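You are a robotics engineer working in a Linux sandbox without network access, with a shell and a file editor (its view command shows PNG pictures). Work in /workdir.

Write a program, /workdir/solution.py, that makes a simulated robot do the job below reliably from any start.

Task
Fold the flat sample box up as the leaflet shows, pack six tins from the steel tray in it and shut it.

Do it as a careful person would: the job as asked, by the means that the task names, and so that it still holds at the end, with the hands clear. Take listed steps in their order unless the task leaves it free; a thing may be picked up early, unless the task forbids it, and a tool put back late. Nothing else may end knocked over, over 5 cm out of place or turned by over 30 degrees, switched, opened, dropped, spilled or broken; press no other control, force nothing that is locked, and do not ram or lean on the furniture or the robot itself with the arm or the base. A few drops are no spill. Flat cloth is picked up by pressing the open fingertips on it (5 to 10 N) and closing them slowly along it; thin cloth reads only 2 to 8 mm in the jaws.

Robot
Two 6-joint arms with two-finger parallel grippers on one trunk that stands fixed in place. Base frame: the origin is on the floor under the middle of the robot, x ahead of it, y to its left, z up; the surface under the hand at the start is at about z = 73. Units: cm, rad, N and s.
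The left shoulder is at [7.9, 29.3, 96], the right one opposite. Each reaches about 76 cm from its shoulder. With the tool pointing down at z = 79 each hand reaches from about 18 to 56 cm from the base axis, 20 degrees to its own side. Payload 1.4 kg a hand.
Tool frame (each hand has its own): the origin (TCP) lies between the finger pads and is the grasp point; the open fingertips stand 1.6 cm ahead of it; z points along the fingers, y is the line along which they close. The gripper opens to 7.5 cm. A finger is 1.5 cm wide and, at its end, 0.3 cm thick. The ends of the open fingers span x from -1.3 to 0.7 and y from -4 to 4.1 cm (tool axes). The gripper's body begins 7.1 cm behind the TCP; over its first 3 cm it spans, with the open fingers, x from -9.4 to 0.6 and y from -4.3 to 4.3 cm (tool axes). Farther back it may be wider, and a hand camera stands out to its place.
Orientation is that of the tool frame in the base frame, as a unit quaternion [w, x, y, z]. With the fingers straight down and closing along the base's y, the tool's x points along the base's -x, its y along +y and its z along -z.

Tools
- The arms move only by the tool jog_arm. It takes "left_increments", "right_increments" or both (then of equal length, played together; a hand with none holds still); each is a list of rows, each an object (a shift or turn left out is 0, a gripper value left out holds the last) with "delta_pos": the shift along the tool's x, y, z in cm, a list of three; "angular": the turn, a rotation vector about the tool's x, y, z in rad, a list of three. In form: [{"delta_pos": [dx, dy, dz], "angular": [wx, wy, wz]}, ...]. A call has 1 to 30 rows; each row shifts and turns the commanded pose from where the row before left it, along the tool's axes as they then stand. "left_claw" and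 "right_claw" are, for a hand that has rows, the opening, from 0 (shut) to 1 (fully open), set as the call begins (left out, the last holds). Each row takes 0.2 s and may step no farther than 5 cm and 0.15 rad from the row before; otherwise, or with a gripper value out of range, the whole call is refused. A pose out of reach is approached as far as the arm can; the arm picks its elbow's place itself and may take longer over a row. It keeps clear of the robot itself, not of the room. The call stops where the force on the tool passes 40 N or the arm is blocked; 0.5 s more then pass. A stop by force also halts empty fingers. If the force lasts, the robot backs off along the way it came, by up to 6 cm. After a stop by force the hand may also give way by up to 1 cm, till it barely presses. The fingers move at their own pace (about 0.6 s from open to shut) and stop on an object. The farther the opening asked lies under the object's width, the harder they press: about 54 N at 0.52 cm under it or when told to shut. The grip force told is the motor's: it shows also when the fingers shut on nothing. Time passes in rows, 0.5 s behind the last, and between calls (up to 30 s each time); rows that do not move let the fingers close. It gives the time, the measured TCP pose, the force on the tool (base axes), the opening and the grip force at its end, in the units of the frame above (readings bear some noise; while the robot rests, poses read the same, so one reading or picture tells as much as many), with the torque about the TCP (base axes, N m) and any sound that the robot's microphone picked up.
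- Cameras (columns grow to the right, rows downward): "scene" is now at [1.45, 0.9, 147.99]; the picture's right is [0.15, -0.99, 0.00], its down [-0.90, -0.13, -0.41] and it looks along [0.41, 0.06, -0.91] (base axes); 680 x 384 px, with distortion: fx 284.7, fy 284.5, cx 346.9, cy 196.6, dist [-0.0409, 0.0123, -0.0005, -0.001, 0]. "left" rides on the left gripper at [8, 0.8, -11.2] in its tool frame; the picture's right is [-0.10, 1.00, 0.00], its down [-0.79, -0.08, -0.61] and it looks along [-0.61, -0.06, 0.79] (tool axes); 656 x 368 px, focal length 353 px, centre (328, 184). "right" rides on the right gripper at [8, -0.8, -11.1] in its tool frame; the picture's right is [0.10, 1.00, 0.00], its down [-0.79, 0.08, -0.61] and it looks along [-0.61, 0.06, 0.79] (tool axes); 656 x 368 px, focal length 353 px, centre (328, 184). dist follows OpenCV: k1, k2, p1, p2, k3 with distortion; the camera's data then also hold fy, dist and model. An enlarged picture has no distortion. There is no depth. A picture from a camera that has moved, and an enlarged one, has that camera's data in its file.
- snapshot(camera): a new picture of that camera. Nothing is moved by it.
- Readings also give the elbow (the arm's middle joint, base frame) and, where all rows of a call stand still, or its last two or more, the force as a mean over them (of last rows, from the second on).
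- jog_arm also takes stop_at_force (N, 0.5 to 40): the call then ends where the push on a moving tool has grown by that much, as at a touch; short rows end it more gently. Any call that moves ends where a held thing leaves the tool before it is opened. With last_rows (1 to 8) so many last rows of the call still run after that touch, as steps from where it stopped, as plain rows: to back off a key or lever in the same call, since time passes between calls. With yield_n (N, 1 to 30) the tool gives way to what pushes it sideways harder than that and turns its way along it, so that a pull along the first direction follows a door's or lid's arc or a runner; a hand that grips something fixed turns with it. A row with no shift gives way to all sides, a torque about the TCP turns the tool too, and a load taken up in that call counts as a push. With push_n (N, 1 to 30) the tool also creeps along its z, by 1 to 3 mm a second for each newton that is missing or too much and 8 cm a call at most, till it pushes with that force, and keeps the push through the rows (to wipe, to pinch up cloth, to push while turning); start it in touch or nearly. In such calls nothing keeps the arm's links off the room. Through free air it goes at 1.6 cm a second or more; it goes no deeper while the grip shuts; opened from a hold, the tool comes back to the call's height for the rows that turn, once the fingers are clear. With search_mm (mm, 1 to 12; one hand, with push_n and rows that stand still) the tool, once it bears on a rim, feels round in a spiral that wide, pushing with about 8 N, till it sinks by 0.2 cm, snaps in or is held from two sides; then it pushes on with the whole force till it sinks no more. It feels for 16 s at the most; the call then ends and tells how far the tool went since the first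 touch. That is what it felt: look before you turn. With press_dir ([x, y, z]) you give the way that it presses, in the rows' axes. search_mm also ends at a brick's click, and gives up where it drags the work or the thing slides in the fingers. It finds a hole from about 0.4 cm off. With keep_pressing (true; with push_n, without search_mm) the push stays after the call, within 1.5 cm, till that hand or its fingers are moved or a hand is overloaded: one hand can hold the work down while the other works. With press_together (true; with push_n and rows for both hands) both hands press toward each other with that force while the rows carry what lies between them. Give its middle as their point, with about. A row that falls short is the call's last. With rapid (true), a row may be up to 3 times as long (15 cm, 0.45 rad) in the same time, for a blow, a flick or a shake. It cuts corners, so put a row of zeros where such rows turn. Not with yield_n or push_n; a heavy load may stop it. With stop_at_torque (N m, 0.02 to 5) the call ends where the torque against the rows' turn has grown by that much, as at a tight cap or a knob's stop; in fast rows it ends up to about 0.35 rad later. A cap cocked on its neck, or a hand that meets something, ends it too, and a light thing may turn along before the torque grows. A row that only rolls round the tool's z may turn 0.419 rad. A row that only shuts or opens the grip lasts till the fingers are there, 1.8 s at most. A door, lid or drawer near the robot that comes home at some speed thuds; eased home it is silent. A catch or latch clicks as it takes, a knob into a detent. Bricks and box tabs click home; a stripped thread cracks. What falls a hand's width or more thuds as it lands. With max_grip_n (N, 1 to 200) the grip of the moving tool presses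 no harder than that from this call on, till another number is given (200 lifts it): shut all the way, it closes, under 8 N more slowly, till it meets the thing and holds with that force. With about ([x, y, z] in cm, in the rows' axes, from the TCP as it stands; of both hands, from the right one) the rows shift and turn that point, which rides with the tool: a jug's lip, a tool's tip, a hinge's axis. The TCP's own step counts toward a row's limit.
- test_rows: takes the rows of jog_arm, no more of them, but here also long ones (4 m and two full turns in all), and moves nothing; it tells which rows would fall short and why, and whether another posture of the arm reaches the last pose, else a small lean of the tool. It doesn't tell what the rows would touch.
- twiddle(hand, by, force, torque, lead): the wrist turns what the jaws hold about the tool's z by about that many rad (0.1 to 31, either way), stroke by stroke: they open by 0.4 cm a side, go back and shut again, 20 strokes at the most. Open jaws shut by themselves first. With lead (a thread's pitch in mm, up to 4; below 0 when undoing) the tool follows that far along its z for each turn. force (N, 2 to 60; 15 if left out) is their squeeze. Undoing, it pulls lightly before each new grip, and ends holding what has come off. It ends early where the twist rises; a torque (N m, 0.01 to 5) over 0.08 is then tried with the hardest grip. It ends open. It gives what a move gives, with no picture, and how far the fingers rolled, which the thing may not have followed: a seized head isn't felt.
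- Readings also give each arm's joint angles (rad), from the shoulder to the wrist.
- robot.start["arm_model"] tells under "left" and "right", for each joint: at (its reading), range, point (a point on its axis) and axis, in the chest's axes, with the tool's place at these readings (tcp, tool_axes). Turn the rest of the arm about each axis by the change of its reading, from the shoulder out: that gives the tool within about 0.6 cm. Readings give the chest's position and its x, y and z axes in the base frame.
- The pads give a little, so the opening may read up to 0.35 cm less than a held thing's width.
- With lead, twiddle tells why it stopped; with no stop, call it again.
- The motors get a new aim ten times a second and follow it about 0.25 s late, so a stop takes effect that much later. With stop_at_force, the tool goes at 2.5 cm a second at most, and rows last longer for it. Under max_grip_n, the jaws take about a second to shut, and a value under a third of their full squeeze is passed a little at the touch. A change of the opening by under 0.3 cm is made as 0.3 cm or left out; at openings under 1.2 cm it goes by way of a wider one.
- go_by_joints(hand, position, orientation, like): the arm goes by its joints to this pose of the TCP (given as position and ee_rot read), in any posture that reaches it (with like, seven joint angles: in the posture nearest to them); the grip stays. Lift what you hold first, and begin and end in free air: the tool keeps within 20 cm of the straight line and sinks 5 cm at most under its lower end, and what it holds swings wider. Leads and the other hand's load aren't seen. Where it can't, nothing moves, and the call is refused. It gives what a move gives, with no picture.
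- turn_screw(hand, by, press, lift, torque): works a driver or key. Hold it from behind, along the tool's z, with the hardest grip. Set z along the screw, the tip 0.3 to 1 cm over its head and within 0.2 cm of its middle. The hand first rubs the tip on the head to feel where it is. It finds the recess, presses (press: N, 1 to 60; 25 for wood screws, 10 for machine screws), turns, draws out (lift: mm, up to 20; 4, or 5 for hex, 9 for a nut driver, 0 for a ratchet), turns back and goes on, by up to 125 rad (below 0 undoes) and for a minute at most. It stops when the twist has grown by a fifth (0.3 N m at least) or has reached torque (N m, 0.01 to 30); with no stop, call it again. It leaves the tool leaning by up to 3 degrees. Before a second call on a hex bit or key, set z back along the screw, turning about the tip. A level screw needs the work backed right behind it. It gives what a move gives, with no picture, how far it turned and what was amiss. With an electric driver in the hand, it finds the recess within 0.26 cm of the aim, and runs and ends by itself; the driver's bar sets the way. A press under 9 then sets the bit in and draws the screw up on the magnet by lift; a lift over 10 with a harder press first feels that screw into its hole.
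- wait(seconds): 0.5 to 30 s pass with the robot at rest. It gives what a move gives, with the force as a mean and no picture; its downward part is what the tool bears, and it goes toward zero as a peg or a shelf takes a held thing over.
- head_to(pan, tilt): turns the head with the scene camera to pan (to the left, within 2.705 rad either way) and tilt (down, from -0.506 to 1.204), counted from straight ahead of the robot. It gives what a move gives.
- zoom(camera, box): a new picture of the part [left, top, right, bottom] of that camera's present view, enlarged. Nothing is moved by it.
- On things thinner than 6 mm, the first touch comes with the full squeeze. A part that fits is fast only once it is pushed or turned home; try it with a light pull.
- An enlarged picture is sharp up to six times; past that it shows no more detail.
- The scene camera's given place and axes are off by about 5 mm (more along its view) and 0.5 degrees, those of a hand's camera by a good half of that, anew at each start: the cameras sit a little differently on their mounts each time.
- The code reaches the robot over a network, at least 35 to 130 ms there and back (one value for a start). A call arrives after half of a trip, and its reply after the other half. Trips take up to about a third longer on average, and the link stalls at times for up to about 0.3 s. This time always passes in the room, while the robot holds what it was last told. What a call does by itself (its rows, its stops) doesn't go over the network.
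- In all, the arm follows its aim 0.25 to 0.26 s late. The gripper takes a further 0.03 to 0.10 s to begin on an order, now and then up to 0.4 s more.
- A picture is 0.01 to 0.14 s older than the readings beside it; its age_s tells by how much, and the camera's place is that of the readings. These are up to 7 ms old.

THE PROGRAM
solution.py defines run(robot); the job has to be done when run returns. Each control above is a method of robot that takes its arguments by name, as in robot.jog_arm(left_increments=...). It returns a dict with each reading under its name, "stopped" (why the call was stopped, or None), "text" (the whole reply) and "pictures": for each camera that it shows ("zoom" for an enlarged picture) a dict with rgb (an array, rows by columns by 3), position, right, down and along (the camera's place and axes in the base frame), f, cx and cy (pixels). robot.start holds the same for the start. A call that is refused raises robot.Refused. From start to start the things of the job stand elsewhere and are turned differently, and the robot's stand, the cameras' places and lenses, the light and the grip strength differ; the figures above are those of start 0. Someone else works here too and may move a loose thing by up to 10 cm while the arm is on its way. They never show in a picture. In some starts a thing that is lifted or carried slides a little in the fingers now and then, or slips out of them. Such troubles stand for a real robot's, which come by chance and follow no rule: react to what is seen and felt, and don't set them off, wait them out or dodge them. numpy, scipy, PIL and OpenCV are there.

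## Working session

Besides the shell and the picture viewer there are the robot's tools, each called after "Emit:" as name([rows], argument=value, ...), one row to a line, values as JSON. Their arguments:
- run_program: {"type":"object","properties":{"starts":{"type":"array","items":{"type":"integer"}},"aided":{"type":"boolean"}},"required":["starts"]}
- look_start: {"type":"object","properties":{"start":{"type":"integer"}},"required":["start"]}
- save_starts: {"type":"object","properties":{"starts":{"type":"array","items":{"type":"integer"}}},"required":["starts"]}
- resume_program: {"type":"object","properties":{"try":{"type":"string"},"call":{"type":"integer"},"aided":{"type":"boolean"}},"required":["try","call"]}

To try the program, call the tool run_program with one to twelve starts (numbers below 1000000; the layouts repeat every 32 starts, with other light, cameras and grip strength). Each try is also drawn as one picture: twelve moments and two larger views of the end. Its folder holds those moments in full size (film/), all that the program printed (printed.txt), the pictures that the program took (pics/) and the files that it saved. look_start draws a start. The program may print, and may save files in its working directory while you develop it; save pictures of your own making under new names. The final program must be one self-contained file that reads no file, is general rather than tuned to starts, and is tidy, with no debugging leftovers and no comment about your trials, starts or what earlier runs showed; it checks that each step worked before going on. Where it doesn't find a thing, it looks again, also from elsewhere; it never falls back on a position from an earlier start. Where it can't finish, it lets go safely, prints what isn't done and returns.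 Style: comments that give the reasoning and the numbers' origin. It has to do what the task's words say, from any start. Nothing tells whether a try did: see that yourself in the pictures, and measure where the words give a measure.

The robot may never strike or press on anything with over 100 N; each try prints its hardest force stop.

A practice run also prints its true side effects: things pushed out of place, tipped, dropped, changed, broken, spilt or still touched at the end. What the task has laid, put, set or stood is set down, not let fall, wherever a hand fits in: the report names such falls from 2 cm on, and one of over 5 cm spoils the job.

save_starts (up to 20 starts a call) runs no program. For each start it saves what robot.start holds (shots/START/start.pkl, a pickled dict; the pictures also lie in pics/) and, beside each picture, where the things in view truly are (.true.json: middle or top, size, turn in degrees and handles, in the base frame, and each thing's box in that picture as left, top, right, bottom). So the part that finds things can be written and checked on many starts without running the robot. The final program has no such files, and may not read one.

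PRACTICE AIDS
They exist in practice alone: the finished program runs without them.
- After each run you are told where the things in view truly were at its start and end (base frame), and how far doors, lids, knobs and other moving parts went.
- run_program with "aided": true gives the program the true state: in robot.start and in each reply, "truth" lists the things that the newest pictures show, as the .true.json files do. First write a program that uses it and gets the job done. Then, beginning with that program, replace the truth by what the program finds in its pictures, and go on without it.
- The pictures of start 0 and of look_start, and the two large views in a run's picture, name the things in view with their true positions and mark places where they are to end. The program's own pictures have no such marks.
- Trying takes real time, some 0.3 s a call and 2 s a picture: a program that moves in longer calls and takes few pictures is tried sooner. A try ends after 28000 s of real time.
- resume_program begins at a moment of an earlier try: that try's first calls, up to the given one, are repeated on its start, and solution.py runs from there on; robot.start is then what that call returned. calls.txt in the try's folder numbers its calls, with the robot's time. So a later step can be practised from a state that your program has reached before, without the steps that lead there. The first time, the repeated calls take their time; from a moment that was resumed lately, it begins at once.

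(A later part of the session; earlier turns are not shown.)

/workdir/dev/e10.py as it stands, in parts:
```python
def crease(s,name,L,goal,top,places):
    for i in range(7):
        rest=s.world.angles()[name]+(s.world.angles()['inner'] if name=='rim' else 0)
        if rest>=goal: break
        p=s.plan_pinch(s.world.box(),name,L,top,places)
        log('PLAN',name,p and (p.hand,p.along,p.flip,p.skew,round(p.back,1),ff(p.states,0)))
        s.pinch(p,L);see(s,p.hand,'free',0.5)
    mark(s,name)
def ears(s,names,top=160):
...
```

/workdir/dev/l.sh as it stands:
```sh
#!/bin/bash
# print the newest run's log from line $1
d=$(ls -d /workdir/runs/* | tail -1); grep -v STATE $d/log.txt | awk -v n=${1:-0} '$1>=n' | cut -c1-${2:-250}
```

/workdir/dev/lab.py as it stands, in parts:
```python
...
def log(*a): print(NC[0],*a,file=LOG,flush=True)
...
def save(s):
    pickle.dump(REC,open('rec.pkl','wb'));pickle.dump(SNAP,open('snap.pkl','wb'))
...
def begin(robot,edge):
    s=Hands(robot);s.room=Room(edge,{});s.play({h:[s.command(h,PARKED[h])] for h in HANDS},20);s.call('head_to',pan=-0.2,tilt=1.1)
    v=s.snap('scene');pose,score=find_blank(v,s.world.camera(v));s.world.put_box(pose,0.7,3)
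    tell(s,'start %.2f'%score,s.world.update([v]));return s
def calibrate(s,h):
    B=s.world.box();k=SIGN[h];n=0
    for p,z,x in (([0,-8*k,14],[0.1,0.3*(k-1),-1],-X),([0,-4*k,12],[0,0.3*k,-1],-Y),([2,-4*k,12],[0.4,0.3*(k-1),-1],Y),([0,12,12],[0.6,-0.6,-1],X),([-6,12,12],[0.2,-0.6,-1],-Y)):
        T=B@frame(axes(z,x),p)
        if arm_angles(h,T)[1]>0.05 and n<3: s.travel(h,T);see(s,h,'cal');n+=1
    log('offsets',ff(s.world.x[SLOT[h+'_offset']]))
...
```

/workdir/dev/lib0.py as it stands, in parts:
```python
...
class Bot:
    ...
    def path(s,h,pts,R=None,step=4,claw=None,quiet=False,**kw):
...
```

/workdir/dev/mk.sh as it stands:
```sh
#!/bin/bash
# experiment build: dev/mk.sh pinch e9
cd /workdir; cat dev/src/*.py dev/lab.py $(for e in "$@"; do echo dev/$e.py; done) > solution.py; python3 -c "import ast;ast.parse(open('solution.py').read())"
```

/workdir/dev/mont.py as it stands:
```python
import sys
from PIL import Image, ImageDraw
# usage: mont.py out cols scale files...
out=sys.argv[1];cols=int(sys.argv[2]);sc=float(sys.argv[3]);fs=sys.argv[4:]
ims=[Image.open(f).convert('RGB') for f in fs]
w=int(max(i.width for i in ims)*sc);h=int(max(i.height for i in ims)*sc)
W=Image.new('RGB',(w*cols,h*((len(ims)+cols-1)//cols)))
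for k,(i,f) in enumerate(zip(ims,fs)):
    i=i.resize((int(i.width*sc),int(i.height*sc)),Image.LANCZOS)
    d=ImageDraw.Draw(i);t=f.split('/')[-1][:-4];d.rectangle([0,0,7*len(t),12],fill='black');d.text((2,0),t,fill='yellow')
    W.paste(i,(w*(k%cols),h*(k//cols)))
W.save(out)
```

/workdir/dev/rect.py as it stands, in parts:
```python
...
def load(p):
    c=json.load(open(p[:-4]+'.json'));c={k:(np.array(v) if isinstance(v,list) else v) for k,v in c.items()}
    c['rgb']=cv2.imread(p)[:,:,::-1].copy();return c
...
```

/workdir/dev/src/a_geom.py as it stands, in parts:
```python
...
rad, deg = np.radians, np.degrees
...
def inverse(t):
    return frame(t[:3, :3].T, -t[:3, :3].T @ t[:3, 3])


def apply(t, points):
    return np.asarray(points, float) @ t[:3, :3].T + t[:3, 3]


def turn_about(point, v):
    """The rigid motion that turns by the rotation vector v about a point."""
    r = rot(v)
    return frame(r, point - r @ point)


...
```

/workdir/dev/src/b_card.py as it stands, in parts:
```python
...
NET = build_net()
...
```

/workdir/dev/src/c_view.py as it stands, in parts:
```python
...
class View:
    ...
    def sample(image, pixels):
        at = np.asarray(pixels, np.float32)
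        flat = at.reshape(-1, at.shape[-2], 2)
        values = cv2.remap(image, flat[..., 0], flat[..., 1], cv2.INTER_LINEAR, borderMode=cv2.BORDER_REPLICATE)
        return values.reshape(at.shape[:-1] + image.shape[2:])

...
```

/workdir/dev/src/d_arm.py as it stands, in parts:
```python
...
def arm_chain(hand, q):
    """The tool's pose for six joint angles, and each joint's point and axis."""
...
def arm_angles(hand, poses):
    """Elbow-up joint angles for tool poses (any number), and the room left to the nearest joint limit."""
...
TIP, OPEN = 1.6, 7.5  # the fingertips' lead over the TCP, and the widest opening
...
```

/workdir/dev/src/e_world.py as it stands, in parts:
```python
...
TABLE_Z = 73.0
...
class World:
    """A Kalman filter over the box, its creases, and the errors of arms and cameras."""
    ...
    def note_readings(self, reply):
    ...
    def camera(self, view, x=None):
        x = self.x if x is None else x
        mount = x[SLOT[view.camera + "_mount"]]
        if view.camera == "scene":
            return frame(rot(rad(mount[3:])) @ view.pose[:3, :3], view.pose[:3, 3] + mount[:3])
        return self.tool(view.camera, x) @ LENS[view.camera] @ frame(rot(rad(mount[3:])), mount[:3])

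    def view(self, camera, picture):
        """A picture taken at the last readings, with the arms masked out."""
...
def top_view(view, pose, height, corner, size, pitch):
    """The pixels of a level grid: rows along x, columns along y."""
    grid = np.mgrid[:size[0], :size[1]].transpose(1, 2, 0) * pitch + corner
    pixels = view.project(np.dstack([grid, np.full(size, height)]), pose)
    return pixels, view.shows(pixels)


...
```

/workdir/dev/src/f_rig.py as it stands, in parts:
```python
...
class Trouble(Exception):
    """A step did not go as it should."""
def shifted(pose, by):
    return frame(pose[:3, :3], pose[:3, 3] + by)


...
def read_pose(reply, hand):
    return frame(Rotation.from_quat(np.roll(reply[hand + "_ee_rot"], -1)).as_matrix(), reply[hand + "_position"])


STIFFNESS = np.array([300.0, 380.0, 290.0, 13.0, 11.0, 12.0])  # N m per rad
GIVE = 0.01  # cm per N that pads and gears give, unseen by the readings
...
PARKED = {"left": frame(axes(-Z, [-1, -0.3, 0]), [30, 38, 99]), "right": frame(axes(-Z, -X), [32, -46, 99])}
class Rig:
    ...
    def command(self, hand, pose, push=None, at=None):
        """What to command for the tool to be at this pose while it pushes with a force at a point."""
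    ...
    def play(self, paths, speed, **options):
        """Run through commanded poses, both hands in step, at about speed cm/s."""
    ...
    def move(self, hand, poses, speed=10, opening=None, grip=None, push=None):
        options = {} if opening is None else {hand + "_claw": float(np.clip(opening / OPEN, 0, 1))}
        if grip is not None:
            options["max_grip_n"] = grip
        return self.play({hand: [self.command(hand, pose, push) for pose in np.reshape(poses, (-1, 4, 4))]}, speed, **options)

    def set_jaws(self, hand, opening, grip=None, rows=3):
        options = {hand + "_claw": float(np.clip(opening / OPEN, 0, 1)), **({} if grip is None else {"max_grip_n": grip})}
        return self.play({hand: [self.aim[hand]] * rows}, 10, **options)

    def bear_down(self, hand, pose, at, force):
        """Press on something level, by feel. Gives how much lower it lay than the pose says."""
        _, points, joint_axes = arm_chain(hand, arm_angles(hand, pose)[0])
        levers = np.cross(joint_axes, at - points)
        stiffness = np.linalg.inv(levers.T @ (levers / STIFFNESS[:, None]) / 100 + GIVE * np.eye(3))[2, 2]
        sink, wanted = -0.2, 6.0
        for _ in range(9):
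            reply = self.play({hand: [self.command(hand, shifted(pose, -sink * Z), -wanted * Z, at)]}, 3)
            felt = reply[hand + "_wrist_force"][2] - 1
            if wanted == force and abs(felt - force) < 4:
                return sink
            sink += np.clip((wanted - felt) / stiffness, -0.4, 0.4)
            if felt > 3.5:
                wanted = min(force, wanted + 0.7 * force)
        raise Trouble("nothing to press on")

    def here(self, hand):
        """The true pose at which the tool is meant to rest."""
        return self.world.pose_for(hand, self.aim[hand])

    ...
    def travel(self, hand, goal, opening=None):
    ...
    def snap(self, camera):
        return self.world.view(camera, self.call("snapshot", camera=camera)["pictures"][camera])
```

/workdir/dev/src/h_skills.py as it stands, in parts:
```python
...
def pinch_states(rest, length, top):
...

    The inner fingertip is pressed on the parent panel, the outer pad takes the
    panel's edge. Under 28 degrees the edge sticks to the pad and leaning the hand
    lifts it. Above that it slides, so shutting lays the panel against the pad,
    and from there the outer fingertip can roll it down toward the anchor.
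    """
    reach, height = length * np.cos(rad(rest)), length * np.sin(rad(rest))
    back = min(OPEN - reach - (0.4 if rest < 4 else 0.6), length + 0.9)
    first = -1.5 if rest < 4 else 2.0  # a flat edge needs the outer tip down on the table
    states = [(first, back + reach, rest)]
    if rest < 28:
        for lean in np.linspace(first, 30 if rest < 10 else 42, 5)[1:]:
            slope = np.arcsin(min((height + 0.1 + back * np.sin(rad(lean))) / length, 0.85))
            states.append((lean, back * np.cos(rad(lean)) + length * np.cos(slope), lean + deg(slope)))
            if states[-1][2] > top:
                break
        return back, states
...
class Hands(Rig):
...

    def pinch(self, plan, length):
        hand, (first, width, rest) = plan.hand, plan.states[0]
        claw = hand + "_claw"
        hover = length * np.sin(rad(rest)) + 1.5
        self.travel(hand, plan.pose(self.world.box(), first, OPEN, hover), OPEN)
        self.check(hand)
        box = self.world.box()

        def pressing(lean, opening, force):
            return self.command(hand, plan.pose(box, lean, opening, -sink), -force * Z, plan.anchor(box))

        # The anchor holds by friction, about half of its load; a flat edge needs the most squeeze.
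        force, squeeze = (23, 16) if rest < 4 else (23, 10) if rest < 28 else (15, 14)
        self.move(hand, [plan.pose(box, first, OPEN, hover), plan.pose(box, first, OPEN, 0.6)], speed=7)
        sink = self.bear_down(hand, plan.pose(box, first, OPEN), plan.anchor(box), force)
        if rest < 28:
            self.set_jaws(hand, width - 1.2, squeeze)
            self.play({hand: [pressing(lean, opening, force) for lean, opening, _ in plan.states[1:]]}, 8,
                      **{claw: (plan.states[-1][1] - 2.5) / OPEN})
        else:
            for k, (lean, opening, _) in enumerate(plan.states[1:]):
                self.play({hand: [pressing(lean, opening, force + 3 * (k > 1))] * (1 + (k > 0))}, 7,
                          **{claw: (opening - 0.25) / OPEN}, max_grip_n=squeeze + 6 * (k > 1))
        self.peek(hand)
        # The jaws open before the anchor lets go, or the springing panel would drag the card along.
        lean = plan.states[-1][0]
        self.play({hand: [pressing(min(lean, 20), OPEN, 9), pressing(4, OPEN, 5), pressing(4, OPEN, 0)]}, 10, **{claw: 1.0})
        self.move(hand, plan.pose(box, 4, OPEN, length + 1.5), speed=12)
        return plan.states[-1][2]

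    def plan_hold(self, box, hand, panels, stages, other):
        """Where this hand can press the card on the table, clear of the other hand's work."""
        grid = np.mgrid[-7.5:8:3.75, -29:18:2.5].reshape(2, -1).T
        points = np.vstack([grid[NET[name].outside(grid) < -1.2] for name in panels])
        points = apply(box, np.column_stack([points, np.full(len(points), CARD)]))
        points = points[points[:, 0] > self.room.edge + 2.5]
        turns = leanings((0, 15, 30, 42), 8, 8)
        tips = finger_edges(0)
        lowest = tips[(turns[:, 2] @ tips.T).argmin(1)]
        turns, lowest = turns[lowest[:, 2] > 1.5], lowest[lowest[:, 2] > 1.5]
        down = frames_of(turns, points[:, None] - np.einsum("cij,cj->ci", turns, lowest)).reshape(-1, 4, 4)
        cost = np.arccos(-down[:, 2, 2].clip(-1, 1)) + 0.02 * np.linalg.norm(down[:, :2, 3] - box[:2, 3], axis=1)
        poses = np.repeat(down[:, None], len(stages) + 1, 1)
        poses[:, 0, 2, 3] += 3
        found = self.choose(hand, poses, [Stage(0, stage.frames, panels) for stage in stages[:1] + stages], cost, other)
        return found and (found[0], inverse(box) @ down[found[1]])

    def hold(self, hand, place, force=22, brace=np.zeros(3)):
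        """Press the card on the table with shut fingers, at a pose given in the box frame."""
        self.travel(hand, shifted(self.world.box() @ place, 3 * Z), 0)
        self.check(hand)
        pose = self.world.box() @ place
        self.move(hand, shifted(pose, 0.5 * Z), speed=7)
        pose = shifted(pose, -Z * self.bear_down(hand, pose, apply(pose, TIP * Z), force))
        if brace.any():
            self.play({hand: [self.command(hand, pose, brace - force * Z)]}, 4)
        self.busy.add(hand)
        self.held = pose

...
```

```bash
cd /workdir; python3 - <<'E'
import re
p='dev/src/f_rig.py';s=open(p).read()
a=s.index('    def bear_down(');b=s.index('    def here(')
s=s[:a]+'''    def force(self, hand):
        return np.array(self.last[hand + "_wrist_force"])

    def bear_down(self, hand, pose, at, force, split=None):
        """Press on something level, by feel. Gives the pose at which the tool just bears.

        With split (a level direction and a distance), both open fingertips are
        to bear: the hand is rocked till the load lies that far from between them.
        """
        _, points, joint_axes = arm_chain(hand, arm_angles(hand, pose)[0])
        levers = np.cross(joint_axes, at - points)
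        stiffness = np.linalg.inv(levers.T @ (levers / STIFFNESS[:, None]) / 100 + GIVE * np.eye(3))[2, 2]
        # The tips must stick before the joints are commanded to take a load, or they would stray.
        for sink in 3 / stiffness + np.arange(8) * max(0.2, 5 / stiffness):
            self.move(hand, shifted(pose, -sink * Z), speed=3)
            if self.force(hand)[2] > 6:
                break
        else:
            raise Trouble("nothing to press on")
        sink, rock = sink - (self.force(hand)[2] - 1) / stiffness, np.eye(4)
        for _ in range(7):
            seated = shifted(rock @ pose, -sink * Z)
            self.play({hand: [self.command(hand, seated, -force * Z, at)]}, 4)
            felt, off = self.force(hand)[2] - 1, 0.0
            if split:
                axis = np.cross(split[0], Z)
                off = 100 * (self.last[hand + "_moment"] @ axis) / max(felt, 8) - split[1]
            if abs(felt - force) < 4 and -1.5 < off < 0.8:
                break
            sink += np.clip((force - felt) / stiffness, -0.4, 0.4)
            if not -1.5 < off < 0.8:
                turn = rad(np.clip(0.6 * off, -1.2, 1.2))
                rock = turn_about(at, turn * axis) @ rock
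                sink -= 0.25 * OPEN * turn * (off < 0)
        return seated

    def steer(self, targets, speed=7, push=None, **options):
        """A step to true poses under a load that changes slowly, as that of a yielding crease does.

        Each joint is commanded as far beyond its goal as it last trailed its command.
        """
        paths = {}
        for hand, pose in targets.items():
            trail = arm_angles(hand, self.aim[hand])[0] - arm_angles(hand, read_pose(self.last, hand))[0]
            reading = self.command(hand, pose, (push or {}).get(hand))
            q = arm_angles(hand, reading)[0]
            paths[hand] = [arm_chain(hand, q + trail)[0] @ inverse(arm_chain(hand, q)[0]) @ reading]
        return self.play(paths, speed, **options)

'''+s[b:]
open(p,'w').write(s)
p='dev/src/h_skills.py';s=open(p).read()
s=s.replace("first = -1.5 if rest < 4 else 2.0","first = -2.3 if rest < 4 else 2.0")
a=s.index('    def pinch(self');b=s.index('    def plan_hold(')
s=s[:a]+'''    def pinch(self, plan, length):
        hand, (first, width, rest) = plan.hand, plan.states[0]
        claw = hand + "_claw"
        hover = length * np.sin(rad(rest)) + 1.5
        self.travel(hand, plan.pose(self.world.box(), first, OPEN, hover), OPEN)
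        self.check(hand)
        box = self.world.box()
        anchor, start = plan.anchor(box), plan.pose(box, first, OPEN)
        # The anchor holds by friction, about half of its load; a flat edge needs the most squeeze.
        force, squeeze = (25, 16) if rest < 4 else (23, 10) if rest < 28 else (15, 14)
        self.move(hand, [shifted(start, hover * Z), shifted(start, 0.6 * Z)], speed=7)
        inward = -box[:3, :3] @ NET[plan.name].outward
        found = self.bear_down(hand, start, anchor, force, (inward, 2.0) if rest < 4 else None) @ inverse(start)

        def pressing(lean, opening, load):
            return self.command(hand, found @ plan.pose(box, lean, opening), -load * Z, anchor)

        if rest < 28:
            self.set_jaws(hand, width - 1.2, squeeze)
            self.play({hand: [pressing(lean, opening, force) for lean, opening, _ in plan.states[1:]]}, 8,
                      **{claw: (plan.states[-1][1] - 2.5) / OPEN})
        else:
            for k, (lean, opening, _) in enumerate(plan.states[1:]):
                self.play({hand: [pressing(lean, opening, force + 3 * (k > 1))] * (1 + (k > 0))}, 7,
                          **{claw: (opening - 0.25) / OPEN}, max_grip_n=squeeze + 6 * (k > 1))
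        self.peek(hand)
        # The jaws ease off before the anchor lets go, or the springing panel would drag the card along.
        # They are quicker than the arm, so opening all the way at once would ram the lower tip down.
        lean, eased = plan.states[-1][0], min(self.world.opening[hand] + 1.2, OPEN)
        self.play({hand: [pressing(lean - 4, eased, 8)]}, 25, **{claw: eased / OPEN})
        self.play({hand: [pressing(min(lean, 20), OPEN, 5), pressing(4, OPEN, 4), pressing(4, OPEN, 0),
                          self.command(hand, plan.pose(box, 4, OPEN, length + 1.5))]}, 14, **{claw: 1.0})
        return plan.states[-1][2]

'''+s[b:]
s=s.replace('pose = shifted(pose, -Z * self.bear_down(hand, pose, apply(pose, TIP * Z), force))','pose = self.bear_down(hand, pose, apply(pose, TIP * Z), force)')
open(p,'w').write(s)
E
cat > dev/e11.py <<'E'
def main(robot,S):
    s=begin(robot,22);S.append(s)
    calibrate(s,'left');s.travel('left',PARKED['left']);calibrate(s,'right')
    crease(s,'near',4.97,75,143,(0,3,-3))
    crease(s,'far',4.97,75,143,(0,3,-3))
    ears(s,['far back ear','near back ear','far front ear','near front ear'])
    crease(s,'rim',5.34,65,150,(0,1.5,-1.5))
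E
dev/mk.sh e10 e11
```

```text
(no output)
```

Emit:
run_program(starts=[10], aided=true)

```text
start 10: the program crashed; ended at 50 s after 27 calls; force stops 0; side effects: sample box is still touched; picture: runs/028_start10/film.png
truly, at the start (base frame, cm): flat sample box middle [38.3, -23.4, 73.1], turned -177.0 degrees; tin middle [41.4, 8.4, 74.5], turned 61.0 degrees; flat sample box inside top [38.3, -23.5, 73.3], turned -177.0 degrees; tin middle [51.5, 12.2, 74.5], turned 38.0 degrees; tin middle [37.7, 18.5, 74.5], turned 130.0 degrees; tin middle [48.3, 5.3, 74.5], turned 15.0 degrees; tin middle [44.6, 15.3, 74.5], turned 84.0 degrees; tin middle [34.5, 11.6, 74.5], turned 107.0 degrees; flat sample box front wall middle [37.8, -13.3, 73.1], turned to -0.0 degrees (shut 90.0, open 0.0); flat sample box wall top middle [37.7, -10.5, 73.1], turned to -0.0 degrees (shut 90.0, open 0.0); flat sample box inner wall middle [37.5, -7.7, 73.1], turned to -0.0 degrees (shut 90.0, open 0.0); flat sample box right front ear middle [25.7, -13.8, 73.1], turned to -0.0 degrees (shut 90.0, open 0.0); flat sample box right side middle [26.2, -24.0, 73.1], turned to 0.0 degrees (shut 90.0, open 0.0); flat sample box left front ear middle [49.9, -12.5, 73.1], turned to -0.0 degrees (shut 90.0, open 0.0); flat sample box left side middle [50.4, -22.8, 73.1], turned to 0.0 degrees (shut 90.0, open 0.0); flat sample box back wall middle [38.8, -33.5, 73.1], turned to -0.0 degrees (shut 90.0, open 0.0)
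truly, at the end (base frame, cm): flat sample box middle [38.3, -23.4, 73.1], turned -177.0 degrees; tin middle [41.4, 8.4, 74.5], turned 61.0 degrees; flat sample box inside top [38.3, -23.5, 73.3], turned -177.0 degrees; tin middle [51.5, 12.2, 74.5], turned 38.0 degrees; tin middle [37.7, 18.5, 74.5], turned 130.0 degrees; tin middle [48.3, 5.3, 74.5], turned 15.0 degrees; tin middle [44.6, 15.3, 74.5], turned 84.0 degrees; tin middle [34.5, 11.6, 74.5], turned 107.0 degrees; flat sample box right side middle [26.2, -24.0, 73.2], turned to 0.1 degrees (shut 90.0, open 0.0); flat sample box right back ear middle [26.8, -34.0, 73.2], turned to 0.1 degrees (shut 90.0, open 0.0); flat sample box right front ear middle [25.7, -13.7, 73.2], turned to 0.0 degrees (shut 90.0, open 0.0); flat sample box back wall middle [38.8, -33.5, 73.1], turned to 0.1 degrees (shut 90.0, open 0.0); flat sample box front wall middle [37.8, -13.3, 73.2], turned to 0.0 degrees (shut 90.0, open 0.0); flat sample box wall top middle [37.7, -10.5, 73.2], turned to -0.0 degrees (shut 90.0, open 0.0); flat sample box inner wall middle [37.5, -7.7, 73.2], turned to -0.0 degrees (shut 90.0, open 0.0); flat sample box right lid wing middle [28.3, -43.9, 73.2], turned to 0.0 degrees (shut 90.0, open 0.0)
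truly, parts that move: flat sample box front wall turns from 90 (shut) to 0 (open) degrees: -0 at the start, -0 to -0 on the way, 0 at the end; flat sample box wall top turns from 90 (shut) to 0 (open) degrees: -0 at the start, -0 to -0 on the way, -0 at the end; flat sample box inner wall turns from 90 (shut) to 0 (open) degrees: -0 at the start, -0 to -0 on the way, -0 at the end; flat sample box right front ear turns from 90 (shut) to 0 (open) degrees: -0 at the start, -0 to -0 on the way, 0 at the end; flat sample box right side turns from 90 (shut) to 0 (open) degrees: 0 at the start, 0 to 0.1 on the way, 0.1 at the end; flat sample box left front ear turns from 90 (shut) to 0 (open) degrees: -0 at the start, -0 to -0 on the way, -0 at the end; flat sample box left side turns from 90 (shut) to 0 (open) degrees: 0 at the start, 0 to 0 on the way, 0 at the end; flat sample box back wall turns from 90 (shut) to 0 (open) degrees: -0 at the start, -0 to 0.1 on the way, 0.1 at the end
Traceback (most recent call last):
  File "solution.py", line 1191, in run
    try: main(robot,S)
         ~~~~^^^^^^^^^
  File "solution.py", line 1218, in main
    crease(s,'near',4.97,75,143,(0,3,-3))
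    ~~~~~~^^^^^^^^^^^^^^^^^^^^^^^^^^^^^^^
  File "solution.py", line 1200, in crease
    s.pinch(p,L);see(s,p.hand,'free',0.5)
    ~~~~~~~^^^^^
  File "solution.py", line 1045, in pinch
    found = self.bear_down(hand, start, anchor, force, (inward, 2.0) if rest < 4 else None) @ inverse(start)
            ~~~~~~~~~~~~~~^^^^^^^^^^^^^^^^^^^^^^^^^^^^^^^^^^^^^^^^^^^^^^^^^^^^^^^^^^^^^^^^^
  File "solution.py", line 857, in bear_down
    self.play({hand: [self.command(hand, seated, -force * Z, at)]}, 4)
    ~~~~~~~~~^^^^^^^^^^^^^^^^^^^^^^^^^^^^^^^^^^^^^^^^^^^^^^^^^^^^^^^^^
  File "solution.py", line 1150, in play
    try: return _play(s,paths,speed,**kw)
                ~~~~~^^^^^^^^^^^^^^^^^^^^
  File "solution.py", line 822, in play
    raise Trouble(reply["stopped"] or "a pose was out of reach")
<run_path>.Trouble: a pose was out of reach
```

```bash
cd /workdir; dev/l.sh 17 170 | head -75
```

```text
17 LOOK cal True 126/126 box 37.9,-22.9,-0.0,0.0,-0.0,3.0 true 38.3,-23.4,3.0 {}
17 offsets 0.5,0.4,-0.4,1.9,0.3,0.6
17 PLAN near ('right', 0, -1, 0, np.float64(2.1), '-2,7,0,6,7,9,14,7,21,22,7,32,30,7,44')
18 r tip -11.3,-0.1,1.8 z 0.04,0.00,-1.00 e 0.0,-0.1,0.1 F -1,-1,3 M 0.02,-0.00,0.04 w 7.49 0
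19 LOOK check True 51/63 box 38.2,-22.8,0.0,-0.0,-0.0,3.4 true 38.3,-23.4,3.0 {}
20 r tip -11.4,-0.0,0.9 z 0.04,0.00,-1.00 e -0.0,0.0,0.1 F -0,-1,2 M 0.05,0.04,0.02 w 7.49 0
21 r tip -11.3,-0.0,0.3 z 0.04,0.00,-1.00 e -0.1,0.0,0.2 F -2,-1,6 M -0.00,-0.19,-0.00 w 7.49 0
22 r tip -12.2,-0.2,-0.1 z 0.01,-0.01,-1.00 e 2.6,1.7,0.8 F -1,0,21 M 0.16,-0.90,0.01 w 7.49 0
23 r tip -12.2,-0.2,-0.2 z 0.02,-0.01,-1.00 e 2.7,1.7,0.8 F 0,-1,28 M 0.17,-1.15,-0.07 w 7.49 0
24 r tip -12.2,-0.1,-0.3 z 0.05,-0.00,-1.00 e 3.0,1.7,0.8 F -1,-2,28 M 0.13,-1.17,-0.03 w 7.49 0
25 r tip -12.2,-0.2,-0.4 z 0.06,-0.00,-1.00 e 3.2,1.6,0.8 F -1,-0,27 M 0.04,-1.06,-0.10 w 7.49 0
26 r tip -12.2,-0.2,-0.5 z 0.09,-0.00,-1.00 e 3.5,1.7,0.9 F 2,0,22 M 0.04,-0.93,-0.08 w 7.49 0
27 TEXT ["right hand out of reach, approached as far as the arm can: row 1 (row 1: the arm would meet the robot's body; short by 0.3 cm and 0.017 rad)"]
27 r tip -12.2,-0.1,-0.5 z 0.09,-0.00,-1.00 e 0.0,0.0,0.0 F 2,0,22 M 0.15,-0.87,0.04 w 7.49 0
```

```bash
cd /workdir; ls runs/028_start10/pics runs/028_start10/film; python3 dev/mont.py /tmp/m.png 2 1 runs/028_start10/pics/019_right.png runs/028_start10/film/11*.png
```

```text
runs/028_start10/film:
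00_0s.png
01_3s.png
02_3s.png
03_13s.png
04_23s.png
05_31s.png
06_31s.png
07_37s.png
08_42s.png
09_48s.png
10_48s.png
11_50s.png

runs/028_start10/pics:
000_left.json
000_left.png
000_right.json
000_right.png
000_scene.json
000_scene.png
003_scene.json
003_scene.png
005_left.json
005_left.png
008_left.json
008_left.png
010_left.json
010_left.png
014_right.json
014_right.png
017_right.json
017_right.png
021_right.json
021_right.png
024_right.json
024_right.pngTraceback (most recent call last):
  File "/workdir/dev/mont.py", line 5, in <module>
    ims=[Image.open(f).convert('RGB') for f in fs]
         ~~~~~~~~~~^^^
    fp = builtins.open(filename, "rb")
FileNotFoundError: [Errno 2] No such file or directory: 'runs/028_start10/pics/019_right.png'
```

View /tmp/m.png

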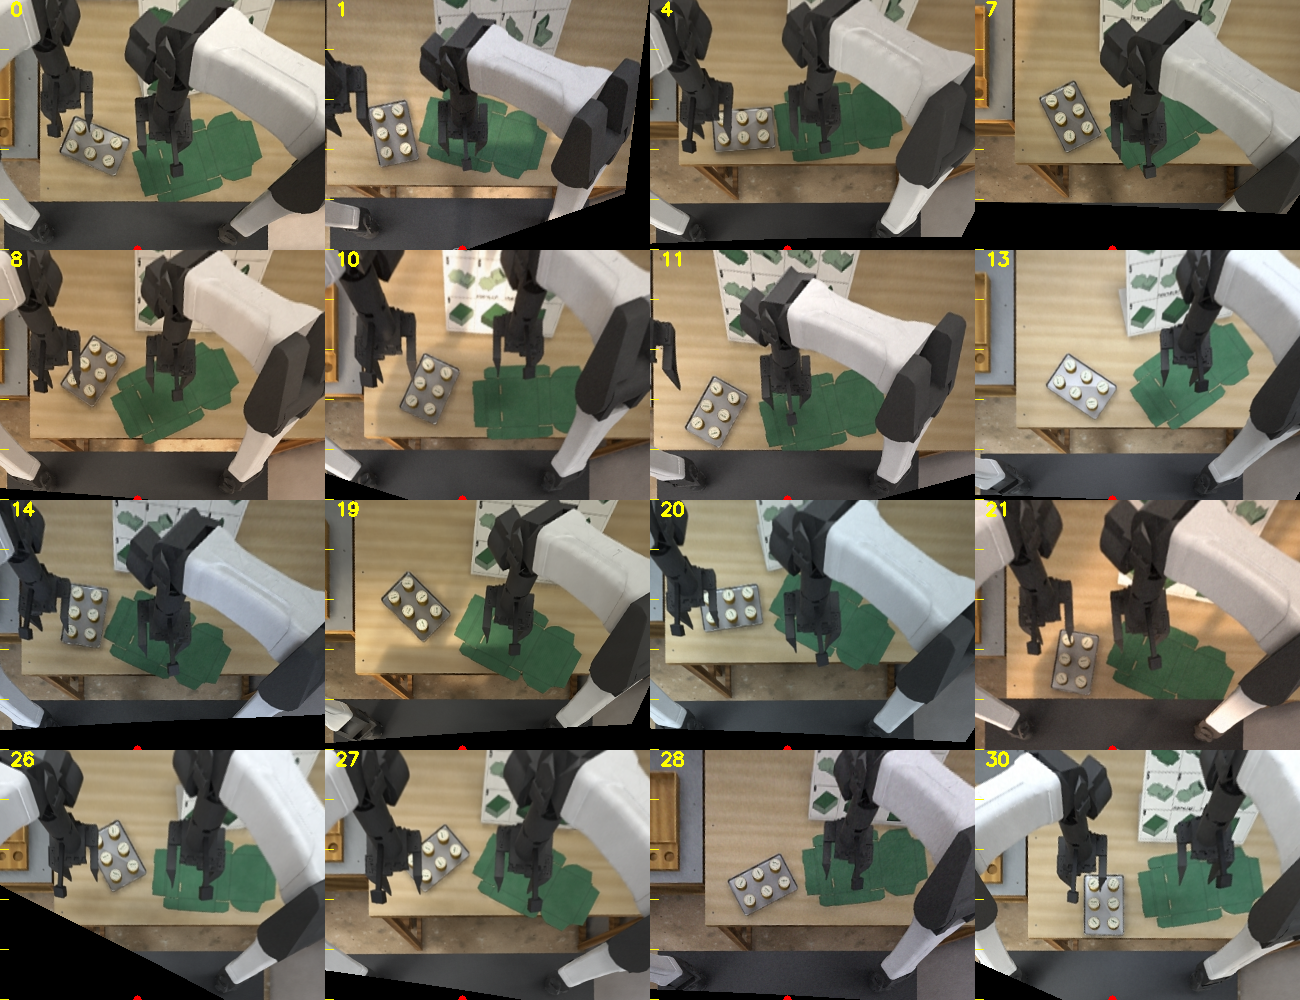

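```bash
cd /workdir; python3 dev/mont.py /tmp/m.png 2 1 runs/028_start10/pics/024_right.png runs/028_start10/film/11*.png
```

```text
(no output)
```

View /tmp/m.png

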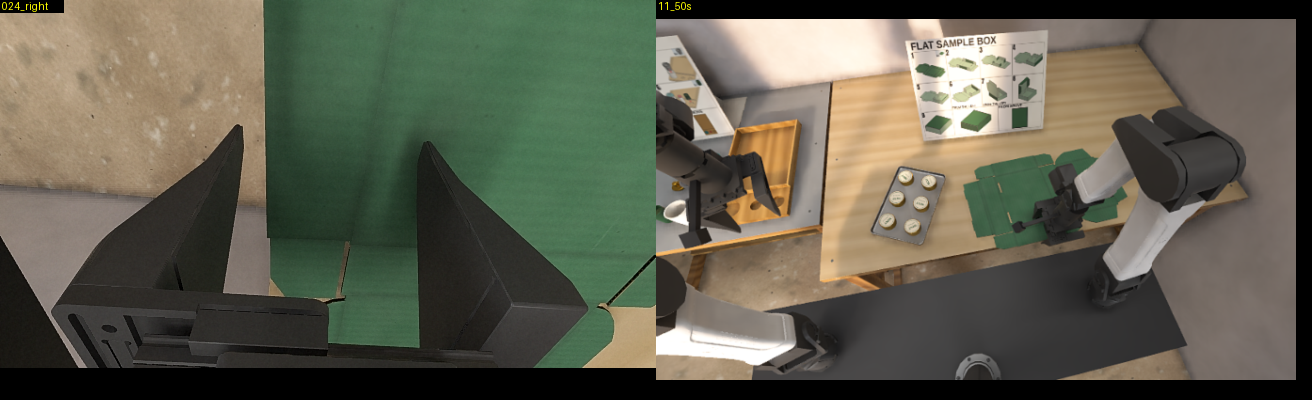

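```bash
cd /workdir; cat dev/load.py; cat > dev/edge.py <<'E'
import sys;sys.path.insert(0,'dev')
from load import *
from PIL import Image
def prof(v,pose):
    pitch=0.25;corner=np.array([12.,-60.])
    px,shown=top_view(v,pose,TABLE_Z,corner,(150,380),pitch)
    rgb=v.sample(v.rgb,px);green=v.sample(v.excess,px)/v.sample(v.level,px)>0.05
    return rgb,shown&~green
out=[]
for n in range(32):
    st=pickle.load(open(f'shots/{n}/start.pkl','rb'));w=World();w.note_readings(st)
    v=w.view('scene',st['pictures']['scene']);rgb,ok=prof(v,w.camera(v))
    tr=json.load(open(f'shots/{n}/pics/000_scene.true.json'))
    tr=tr if isinstance(tr,list) else tr['things']
    b=[t for t in tr if t['name']=='flat sample box'][0]
    L=np.log(rgb+8);d=np.linalg.norm(L[4:]-L[:-4],axis=2);g=ok[4:]&ok[:-4]
    sc=(np.minimum(d,0.35)*g).sum(1)/np.maximum(g.sum(1),60)/0.35
    xs=12+0.25*(np.arange(len(sc))+2)
    pk=[(xs[i],round(sc[i],2)) for i in range(3,len(sc)-3) if sc[i]==sc[i-3:i+4].max() and sc[i]>0.35]
    print(n,np.round(b['centre'][:2],0),round((b['yaw']+360)%360-180),[(float(a),float(c)) for a,c in pk])
    im=np.ascontiguousarray(rgb[::-1,::-1].clip(0,255).astype(np.uint8))
    for x in (20,30,40): cv2.line(im,(0,int(149-(x-12)*4)),(8,int(149-(x-12)*4)),(255,0,0))
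    cv2.putText(im,str(n),(12,14),0,0.5,(255,255,0));out.append(im)
Image.fromarray(np.vstack([np.hstack(out[i:i+4]) for i in range(0,32,4)])).save('/tmp/m.png')
E
python3 dev/edge.py
```

```text
import pickle,sys,glob,time
exec(''.join(open(f).read() for f in sorted(glob.glob('/workdir/dev/src/*.py'))))
np.set_printoptions(precision=2,suppress=True,linewidth=220)
def draw(w,view,x=None):
    im=np.clip(255*(view.rgb/255)**0.7,0,255).astype(np.uint8)[:,:,::-1].copy()
    idx,px,n=visible_cuts(view,w.camera(view,x),w.frames(x))
    o=find_edges(view,px,n,np.full(len(px),3.))
    for p,k in zip(px,o): cv2.circle(im,(int(round(p[0])),int(round(p[1]))),1,(0,0,255) if not abs(k)<1.5 else (255,255,0),-1)
    im[view.hidden>0]//=2
    return imTraceback (most recent call last):
  File "/workdir/dev/edge.py", line 13, in <module>
    tr=json.load(open(f'shots/{n}/pics/000_scene.true.json'))
       ^^^^
NameError: name 'json' is not defined. Did you forget to import 'json'?
```

```bash
cd /workdir; sed -i '1s/$/,json/' dev/load.py; head -c 400 shots/10/pics/000_scene.true.json; echo; python3 dev/edge.py
```

```text
{"time_s": 0.0, "things": [{"name": "flat sample box", "centre": [38.3, -23.4, 73.1], "size": [19.3, 15.3, 0.3], "yaw": -177.0, "tilt": 0, "foot_top_z": [73.0, 73.3], "box": [338, 146, 412, 217]}, {"name": "tin", "centre": [41.4, 8.4, 74.5], "size": [4.6, 4.6, 2.2], "yaw": 61.0, "tilt": 0, "foot_top_z": [73.4, 75.6], "box": [253, 190, 271, 208]}, {"name": "flat sample box inside", "top": [38.3, -2
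0 [ 35. -18.] 17 [(19.0, 1.0), (29.0, 0.38), (32.5, 0.36), (35.5, 0.47), (37.0, 0.52), (39.25, 0.5), (41.75, 0.57), (45.0, 0.56), (47.0, 0.53)]
1 [46. -3.] -15 [(20.75, 1.0), (24.75, 0.97), (25.75, 1.0), (34.5, 0.58), (37.5, 0.56), (38.5, 0.54), (39.75, 0.48), (45.0, 0.63)]
2 [46. -8.] -16 [(19.0, 1.0), (19.25, 1.0), (23.5, 0.97), (24.5, 1.0), (35.0, 0.49), (39.5, 0.62), (45.0, 0.64)]
3 [ 49. -10.] 2 [(19.0, 1.0), (26.0, 0.37), (29.25, 0.44), (31.0, 0.38), (34.5, 1.0)]
4 [ 51. -14.] 8 [(18.25, 1.0), (28.5, 0.38), (30.25, 0.42), (34.25, 1.0), (38.0, 0.62), (39.5, 0.79), (43.25, 0.61), (46.75, 0.49)]
5 [ 41. -16.] -7 [(19.5, 0.97), (24.75, 0.99), (41.75, 0.52), (44.5, 0.49)]
6 [ 43. -10.] -6 [(19.0, 1.0), (21.25, 0.37), (23.0, 0.35), (27.25, 0.43), (29.25, 1.0), (45.75, 0.58), (47.75, 0.58)]
7 [ 49. -17.] 31 [(18.5, 1.0), (29.25, 0.42), (34.75, 1.0), (43.25, 0.44), (47.5, 0.46)]
8 [40. -9.] 26 [(19.25, 1.0), (23.75, 0.97), (24.75, 1.0), (34.25, 0.36), (41.5, 0.6), (44.75, 0.58)]
9 [ 39. -16.] 22 [(20.25, 1.0), (25.25, 1.0), (34.75, 0.77), (39.0, 0.55), (42.5, 0.5), (46.75, 0.52)]
10 [ 38. -23.] 3 [(19.75, 0.98), (24.75, 0.97), (34.25, 0.37), (38.0, 0.41), (41.75, 0.48), (43.25, 0.4), (45.25, 0.47), (48.0, 0.45)]
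11 [33. -8.] 13 [(19.5, 1.0), (19.75, 1.0), (24.75, 0.4), (28.75, 0.45), (31.0, 0.38), (32.0, 0.41), (35.75, 0.54), (39.0, 0.51), (42.5, 0.68), (46.5, 0.5)]
12 [ 48. -20.] 2 [(20.5, 0.99), (23.5, 0.37), (25.25, 0.35), (27.0, 0.36), (30.5, 1.0), (40.75, 0.44), (45.0, 0.39)]
13 [ 47. -27.] 35 [(18.5, 0.99), (25.5, 0.35), (28.75, 1.0), (39.5, 0.39), (41.5, 0.35), (45.25, 0.49), (47.0, 0.43)]
14 [45. -5.] -25 [(19.75, 1.0), (27.0, 0.46), (30.25, 1.0), (39.75, 0.64), (42.0, 0.45), (44.75, 0.55), (47.5, 0.45)]
15 [ 44. -13.] -6 [(18.75, 0.98), (24.0, 1.0), (34.75, 0.41), (36.0, 0.41), (39.25, 0.56), (43.0, 0.55), (44.75, 0.52)]
16 [37. -9.] -8 [(18.5, 1.0), (28.25, 0.59), (29.5, 0.5), (32.25, 0.49), (35.75, 0.49), (40.0, 0.54), (43.25, 0.66), (47.75, 0.51)]
17 [ 44. -16.] 14 [(19.5, 1.0), (25.0, 1.0), (34.5, 0.63), (39.0, 0.39), (43.0, 0.38), (46.5, 0.4)]
18 [ 42. -26.] -4 [(18.75, 0.97), (25.5, 0.37), (29.0, 1.0), (41.75, 0.4), (47.25, 0.62)]
19 [ 44. -16.] -27 [(20.0, 0.99), (22.75, 0.39), (23.75, 0.38), (25.25, 0.4), (26.5, 0.43), (30.75, 1.0), (41.5, 0.49)]
20 [ 54. -14.] -29 [(19.5, 1.0), (29.0, 0.36), (31.0, 0.44), (34.5, 1.0), (34.75, 1.0), (35.0, 1.0)]
21 [ 35. -17.] -22 [(20.0, 1.0), (20.25, 1.0), (24.25, 0.39), (33.5, 0.57), (36.0, 0.5), (37.0, 0.49), (39.25, 0.42), (41.0, 0.47), (45.25, 0.59), (46.25, 0.65)]
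22 [42. -8.] -4 [(19.0, 1.0), (23.5, 0.94), (24.5, 0.97), (33.5, 0.44), (36.75, 0.41), (39.25, 0.47), (40.75, 0.51), (42.5, 0.55), (44.75, 0.46)]
23 [ 46. -27.] -6 [(18.75, 1.0), (25.0, 0.38), (28.75, 0.98), (37.75, 0.42), (39.25, 0.49), (41.75, 0.41), (44.75, 0.38), (47.0, 0.5)]
24 [ 40. -14.] 13 [(19.5, 1.0), (19.75, 1.0), (27.0, 0.41), (30.0, 0.45), (38.25, 0.48), (45.25, 0.46)]
25 [44. -6.] -27 [(18.5, 1.0), (22.25, 0.35), (25.25, 0.41), (29.0, 1.0), (29.25, 1.0), (46.0, 0.83), (47.25, 0.89)]
26 [ 49. -25.] -4 [(19.25, 0.98), (30.25, 1.0), (44.25, 0.37), (46.5, 0.48), (47.5, 0.47)]
27 [ 51. -24.] -28 [(18.5, 1.0), (28.0, 0.35), (29.75, 0.37), (33.5, 1.0), (43.0, 0.37)]
28 [ 52. -25.] 6 [(19.5, 0.98), (21.75, 0.35), (23.0, 0.36), (25.0, 0.35), (26.25, 0.41), (30.0, 0.98), (39.0, 0.4), (41.25, 0.45), (45.25, 0.49)]
29 [ 52. -13.] -3 [(19.75, 1.0), (26.25, 0.36), (29.5, 0.38), (31.25, 0.42), (34.0, 0.99), (35.25, 1.0), (43.25, 0.65), (44.25, 0.64), (46.5, 0.51), (47.75, 0.52)]
30 [ 44. -30.] 9 [(19.5, 0.97), (24.75, 1.0), (42.75, 0.39), (44.75, 0.44)]
31 [ 49. -10.] -27 [(18.5, 1.0), (28.5, 0.39), (30.25, 0.4), (32.5, 0.97), (33.5, 1.0), (33.75, 1.0), (34.0, 1.0), (43.25, 0.39)]
```

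View /tmp/m.png

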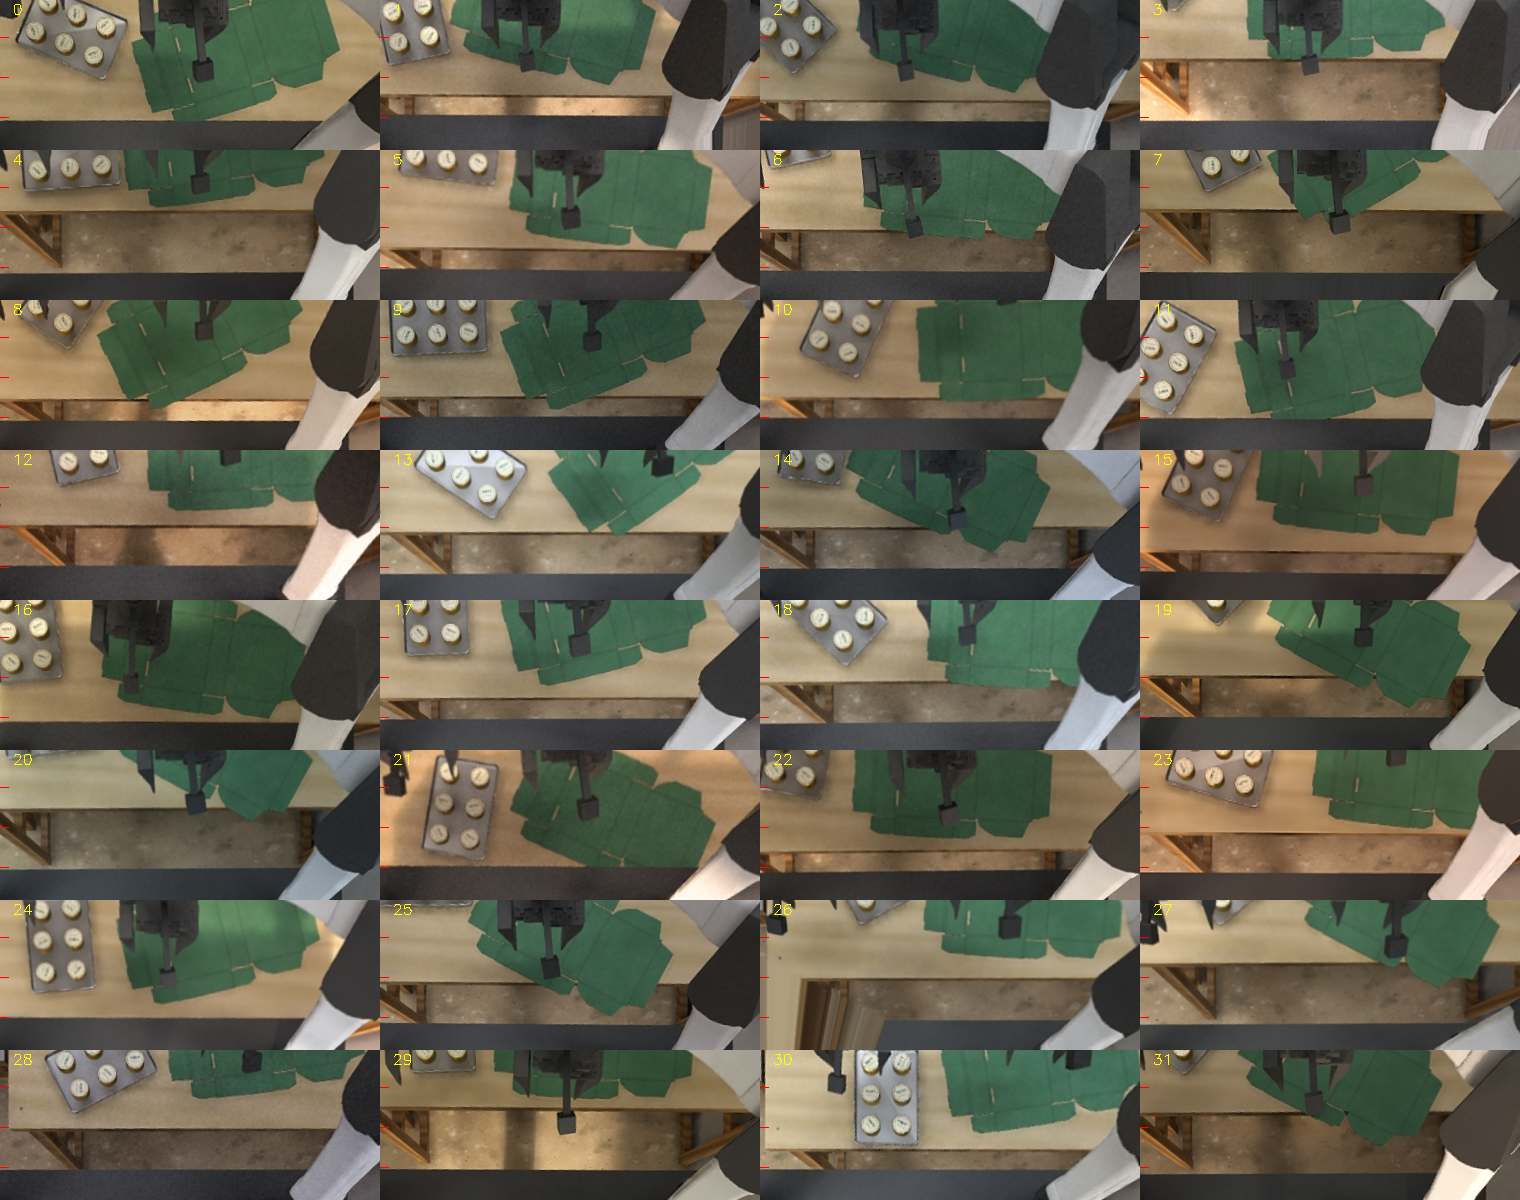

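```bash
cd /workdir; cat > dev/fitc.py <<'E'
import sys;sys.path.insert(0,'dev')
from load import *
rows=[]
for f in sorted(glob.glob('runs/02[5-9]*/rec.pkl')):
    R=pickle.load(open(f,'rb'))
    for (a0,r0),(a1,r1) in zip(R,R[1:]):
        h='right';F0,F1=(np.array(r[h+'_wrist_force']) for r in (r0,r1))
        if F0[2]>4 and F1[2]-F0[2]>9 and abs(r0[h+'_grip_width']-r1[h+'_grip_width'])<0.1 and r0[h+'_grip_width']>7.3:
            T0,T1=read_pose(r0,h),read_pose(r1,h);q0,q1=(np.delete(r[h+'_joint angles'],2) for r in (r0,r1))
            dM=np.array(r1[h+'_moment'])-r0[h+'_moment'];dF=F1-F0
            s=np.sign(np.cross(T0[:3,1],dF)@dM);tip=np.array([0,3.75*s,1.6])
            _,P,A=arm_chain(h,q1);at=apply(T1,tip);J=np.cross(A,at-P)
            tau=J@(dF[2]*Z)/100
            d=apply(T1,tip)-apply(T0,tip)
            rows.append((J,tau,d,dF[2]));print(f[5:8],at,'dF',dF,'d',d,'tau',tau,'dq',deg(q1-q0))
A=np.vstack([np.column_stack([-J.T*rad(tau),-Z*f]) for J,tau,d,f in rows]);b=np.concatenate([r[2] for r in rows])
from scipy.optimize import nnls
c=nnls(A,b)[0];print(np.round(c,3),(A@c-b).reshape(-1,3).std(0),b.reshape(-1,3).std(0))
E
python3 dev/fitc.py
```

```text
027 [ 29.59 -24.01  73.09] dF [ 2.3  1.8 13.5] d [-0.64 -0.19 -0.36] tau [ 0.   -2.97 -2.02 -0.52 -0.55  0.01] dq [-0.4   0.63  0.06  0.74  0.   -0.4 ]
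027 [ 29.6  -23.75  73.12] dF [-2.7  0.6 18.5] d [-0.66 -0.09 -0.35] tau [ 0.   -4.09 -2.81 -0.77 -0.74  0.02] dq [0.17 0.4  0.57 0.   0.4  0.17]
027 [ 29.27 -23.68  73.13] dF [ 3.2  0.2 12.4] d [-0.65 -0.12 -0.29] tau [ 0.   -2.7  -1.85 -0.49 -0.5   0.01] dq [-0.11  0.4   0.4   0.4   0.11 -0.06]
027 [ 29.31 -23.82  73.  ] dF [-1.1 -2.9 20.3] d [-0.67 -0.03 -0.45] tau [ 0.   -4.42 -3.   -0.79 -0.82  0.01] dq [ 0.11  1.03  0.23  0.29  0.11 -0.11]
027 [ 45.62 -23.19  72.94] dF [ 6.8  0.7 17.7] d [-0.03 -0.1  -0.27] tau [ 0.   -6.72 -3.08  0.64 -0.74 -0.01] dq [ 0.    0.23  0.4  -0.63  0.29  0.  ]
027 [ 45.45 -23.2   72.98] dF [ 6.9 -0.5 16.9] d [-0.09 -0.13 -0.24] tau [ 0.   -6.39 -3.09  0.35 -0.69  0.04] dq [ 0.    0.    0.69 -0.8   0.29 -0.11]
027 [ 43.15 -23.43  73.03] dF [-1.1  0.  14.6] d [-0.03 -0.15 -0.22] tau [ 0.   -5.18 -2.51  0.32 -0.6   0.03] dq [-0.11  0.4  -0.11  0.    0.29 -0.11]
028 [ 30.03 -23.58  73.04] dF [ 0.4  1.4 14.7] d [-0.79 -0.23 -0.45] tau [ 0.   -3.31 -2.25 -0.69 -0.63  0.02] dq [ 0.11  0.69  0.17  0.92  0.63 -0.17]
[0.   0.   0.15 1.27 0.39 2.25 0.01] [0.11 0.08 0.09] [0.31 0.06 0.08]
```

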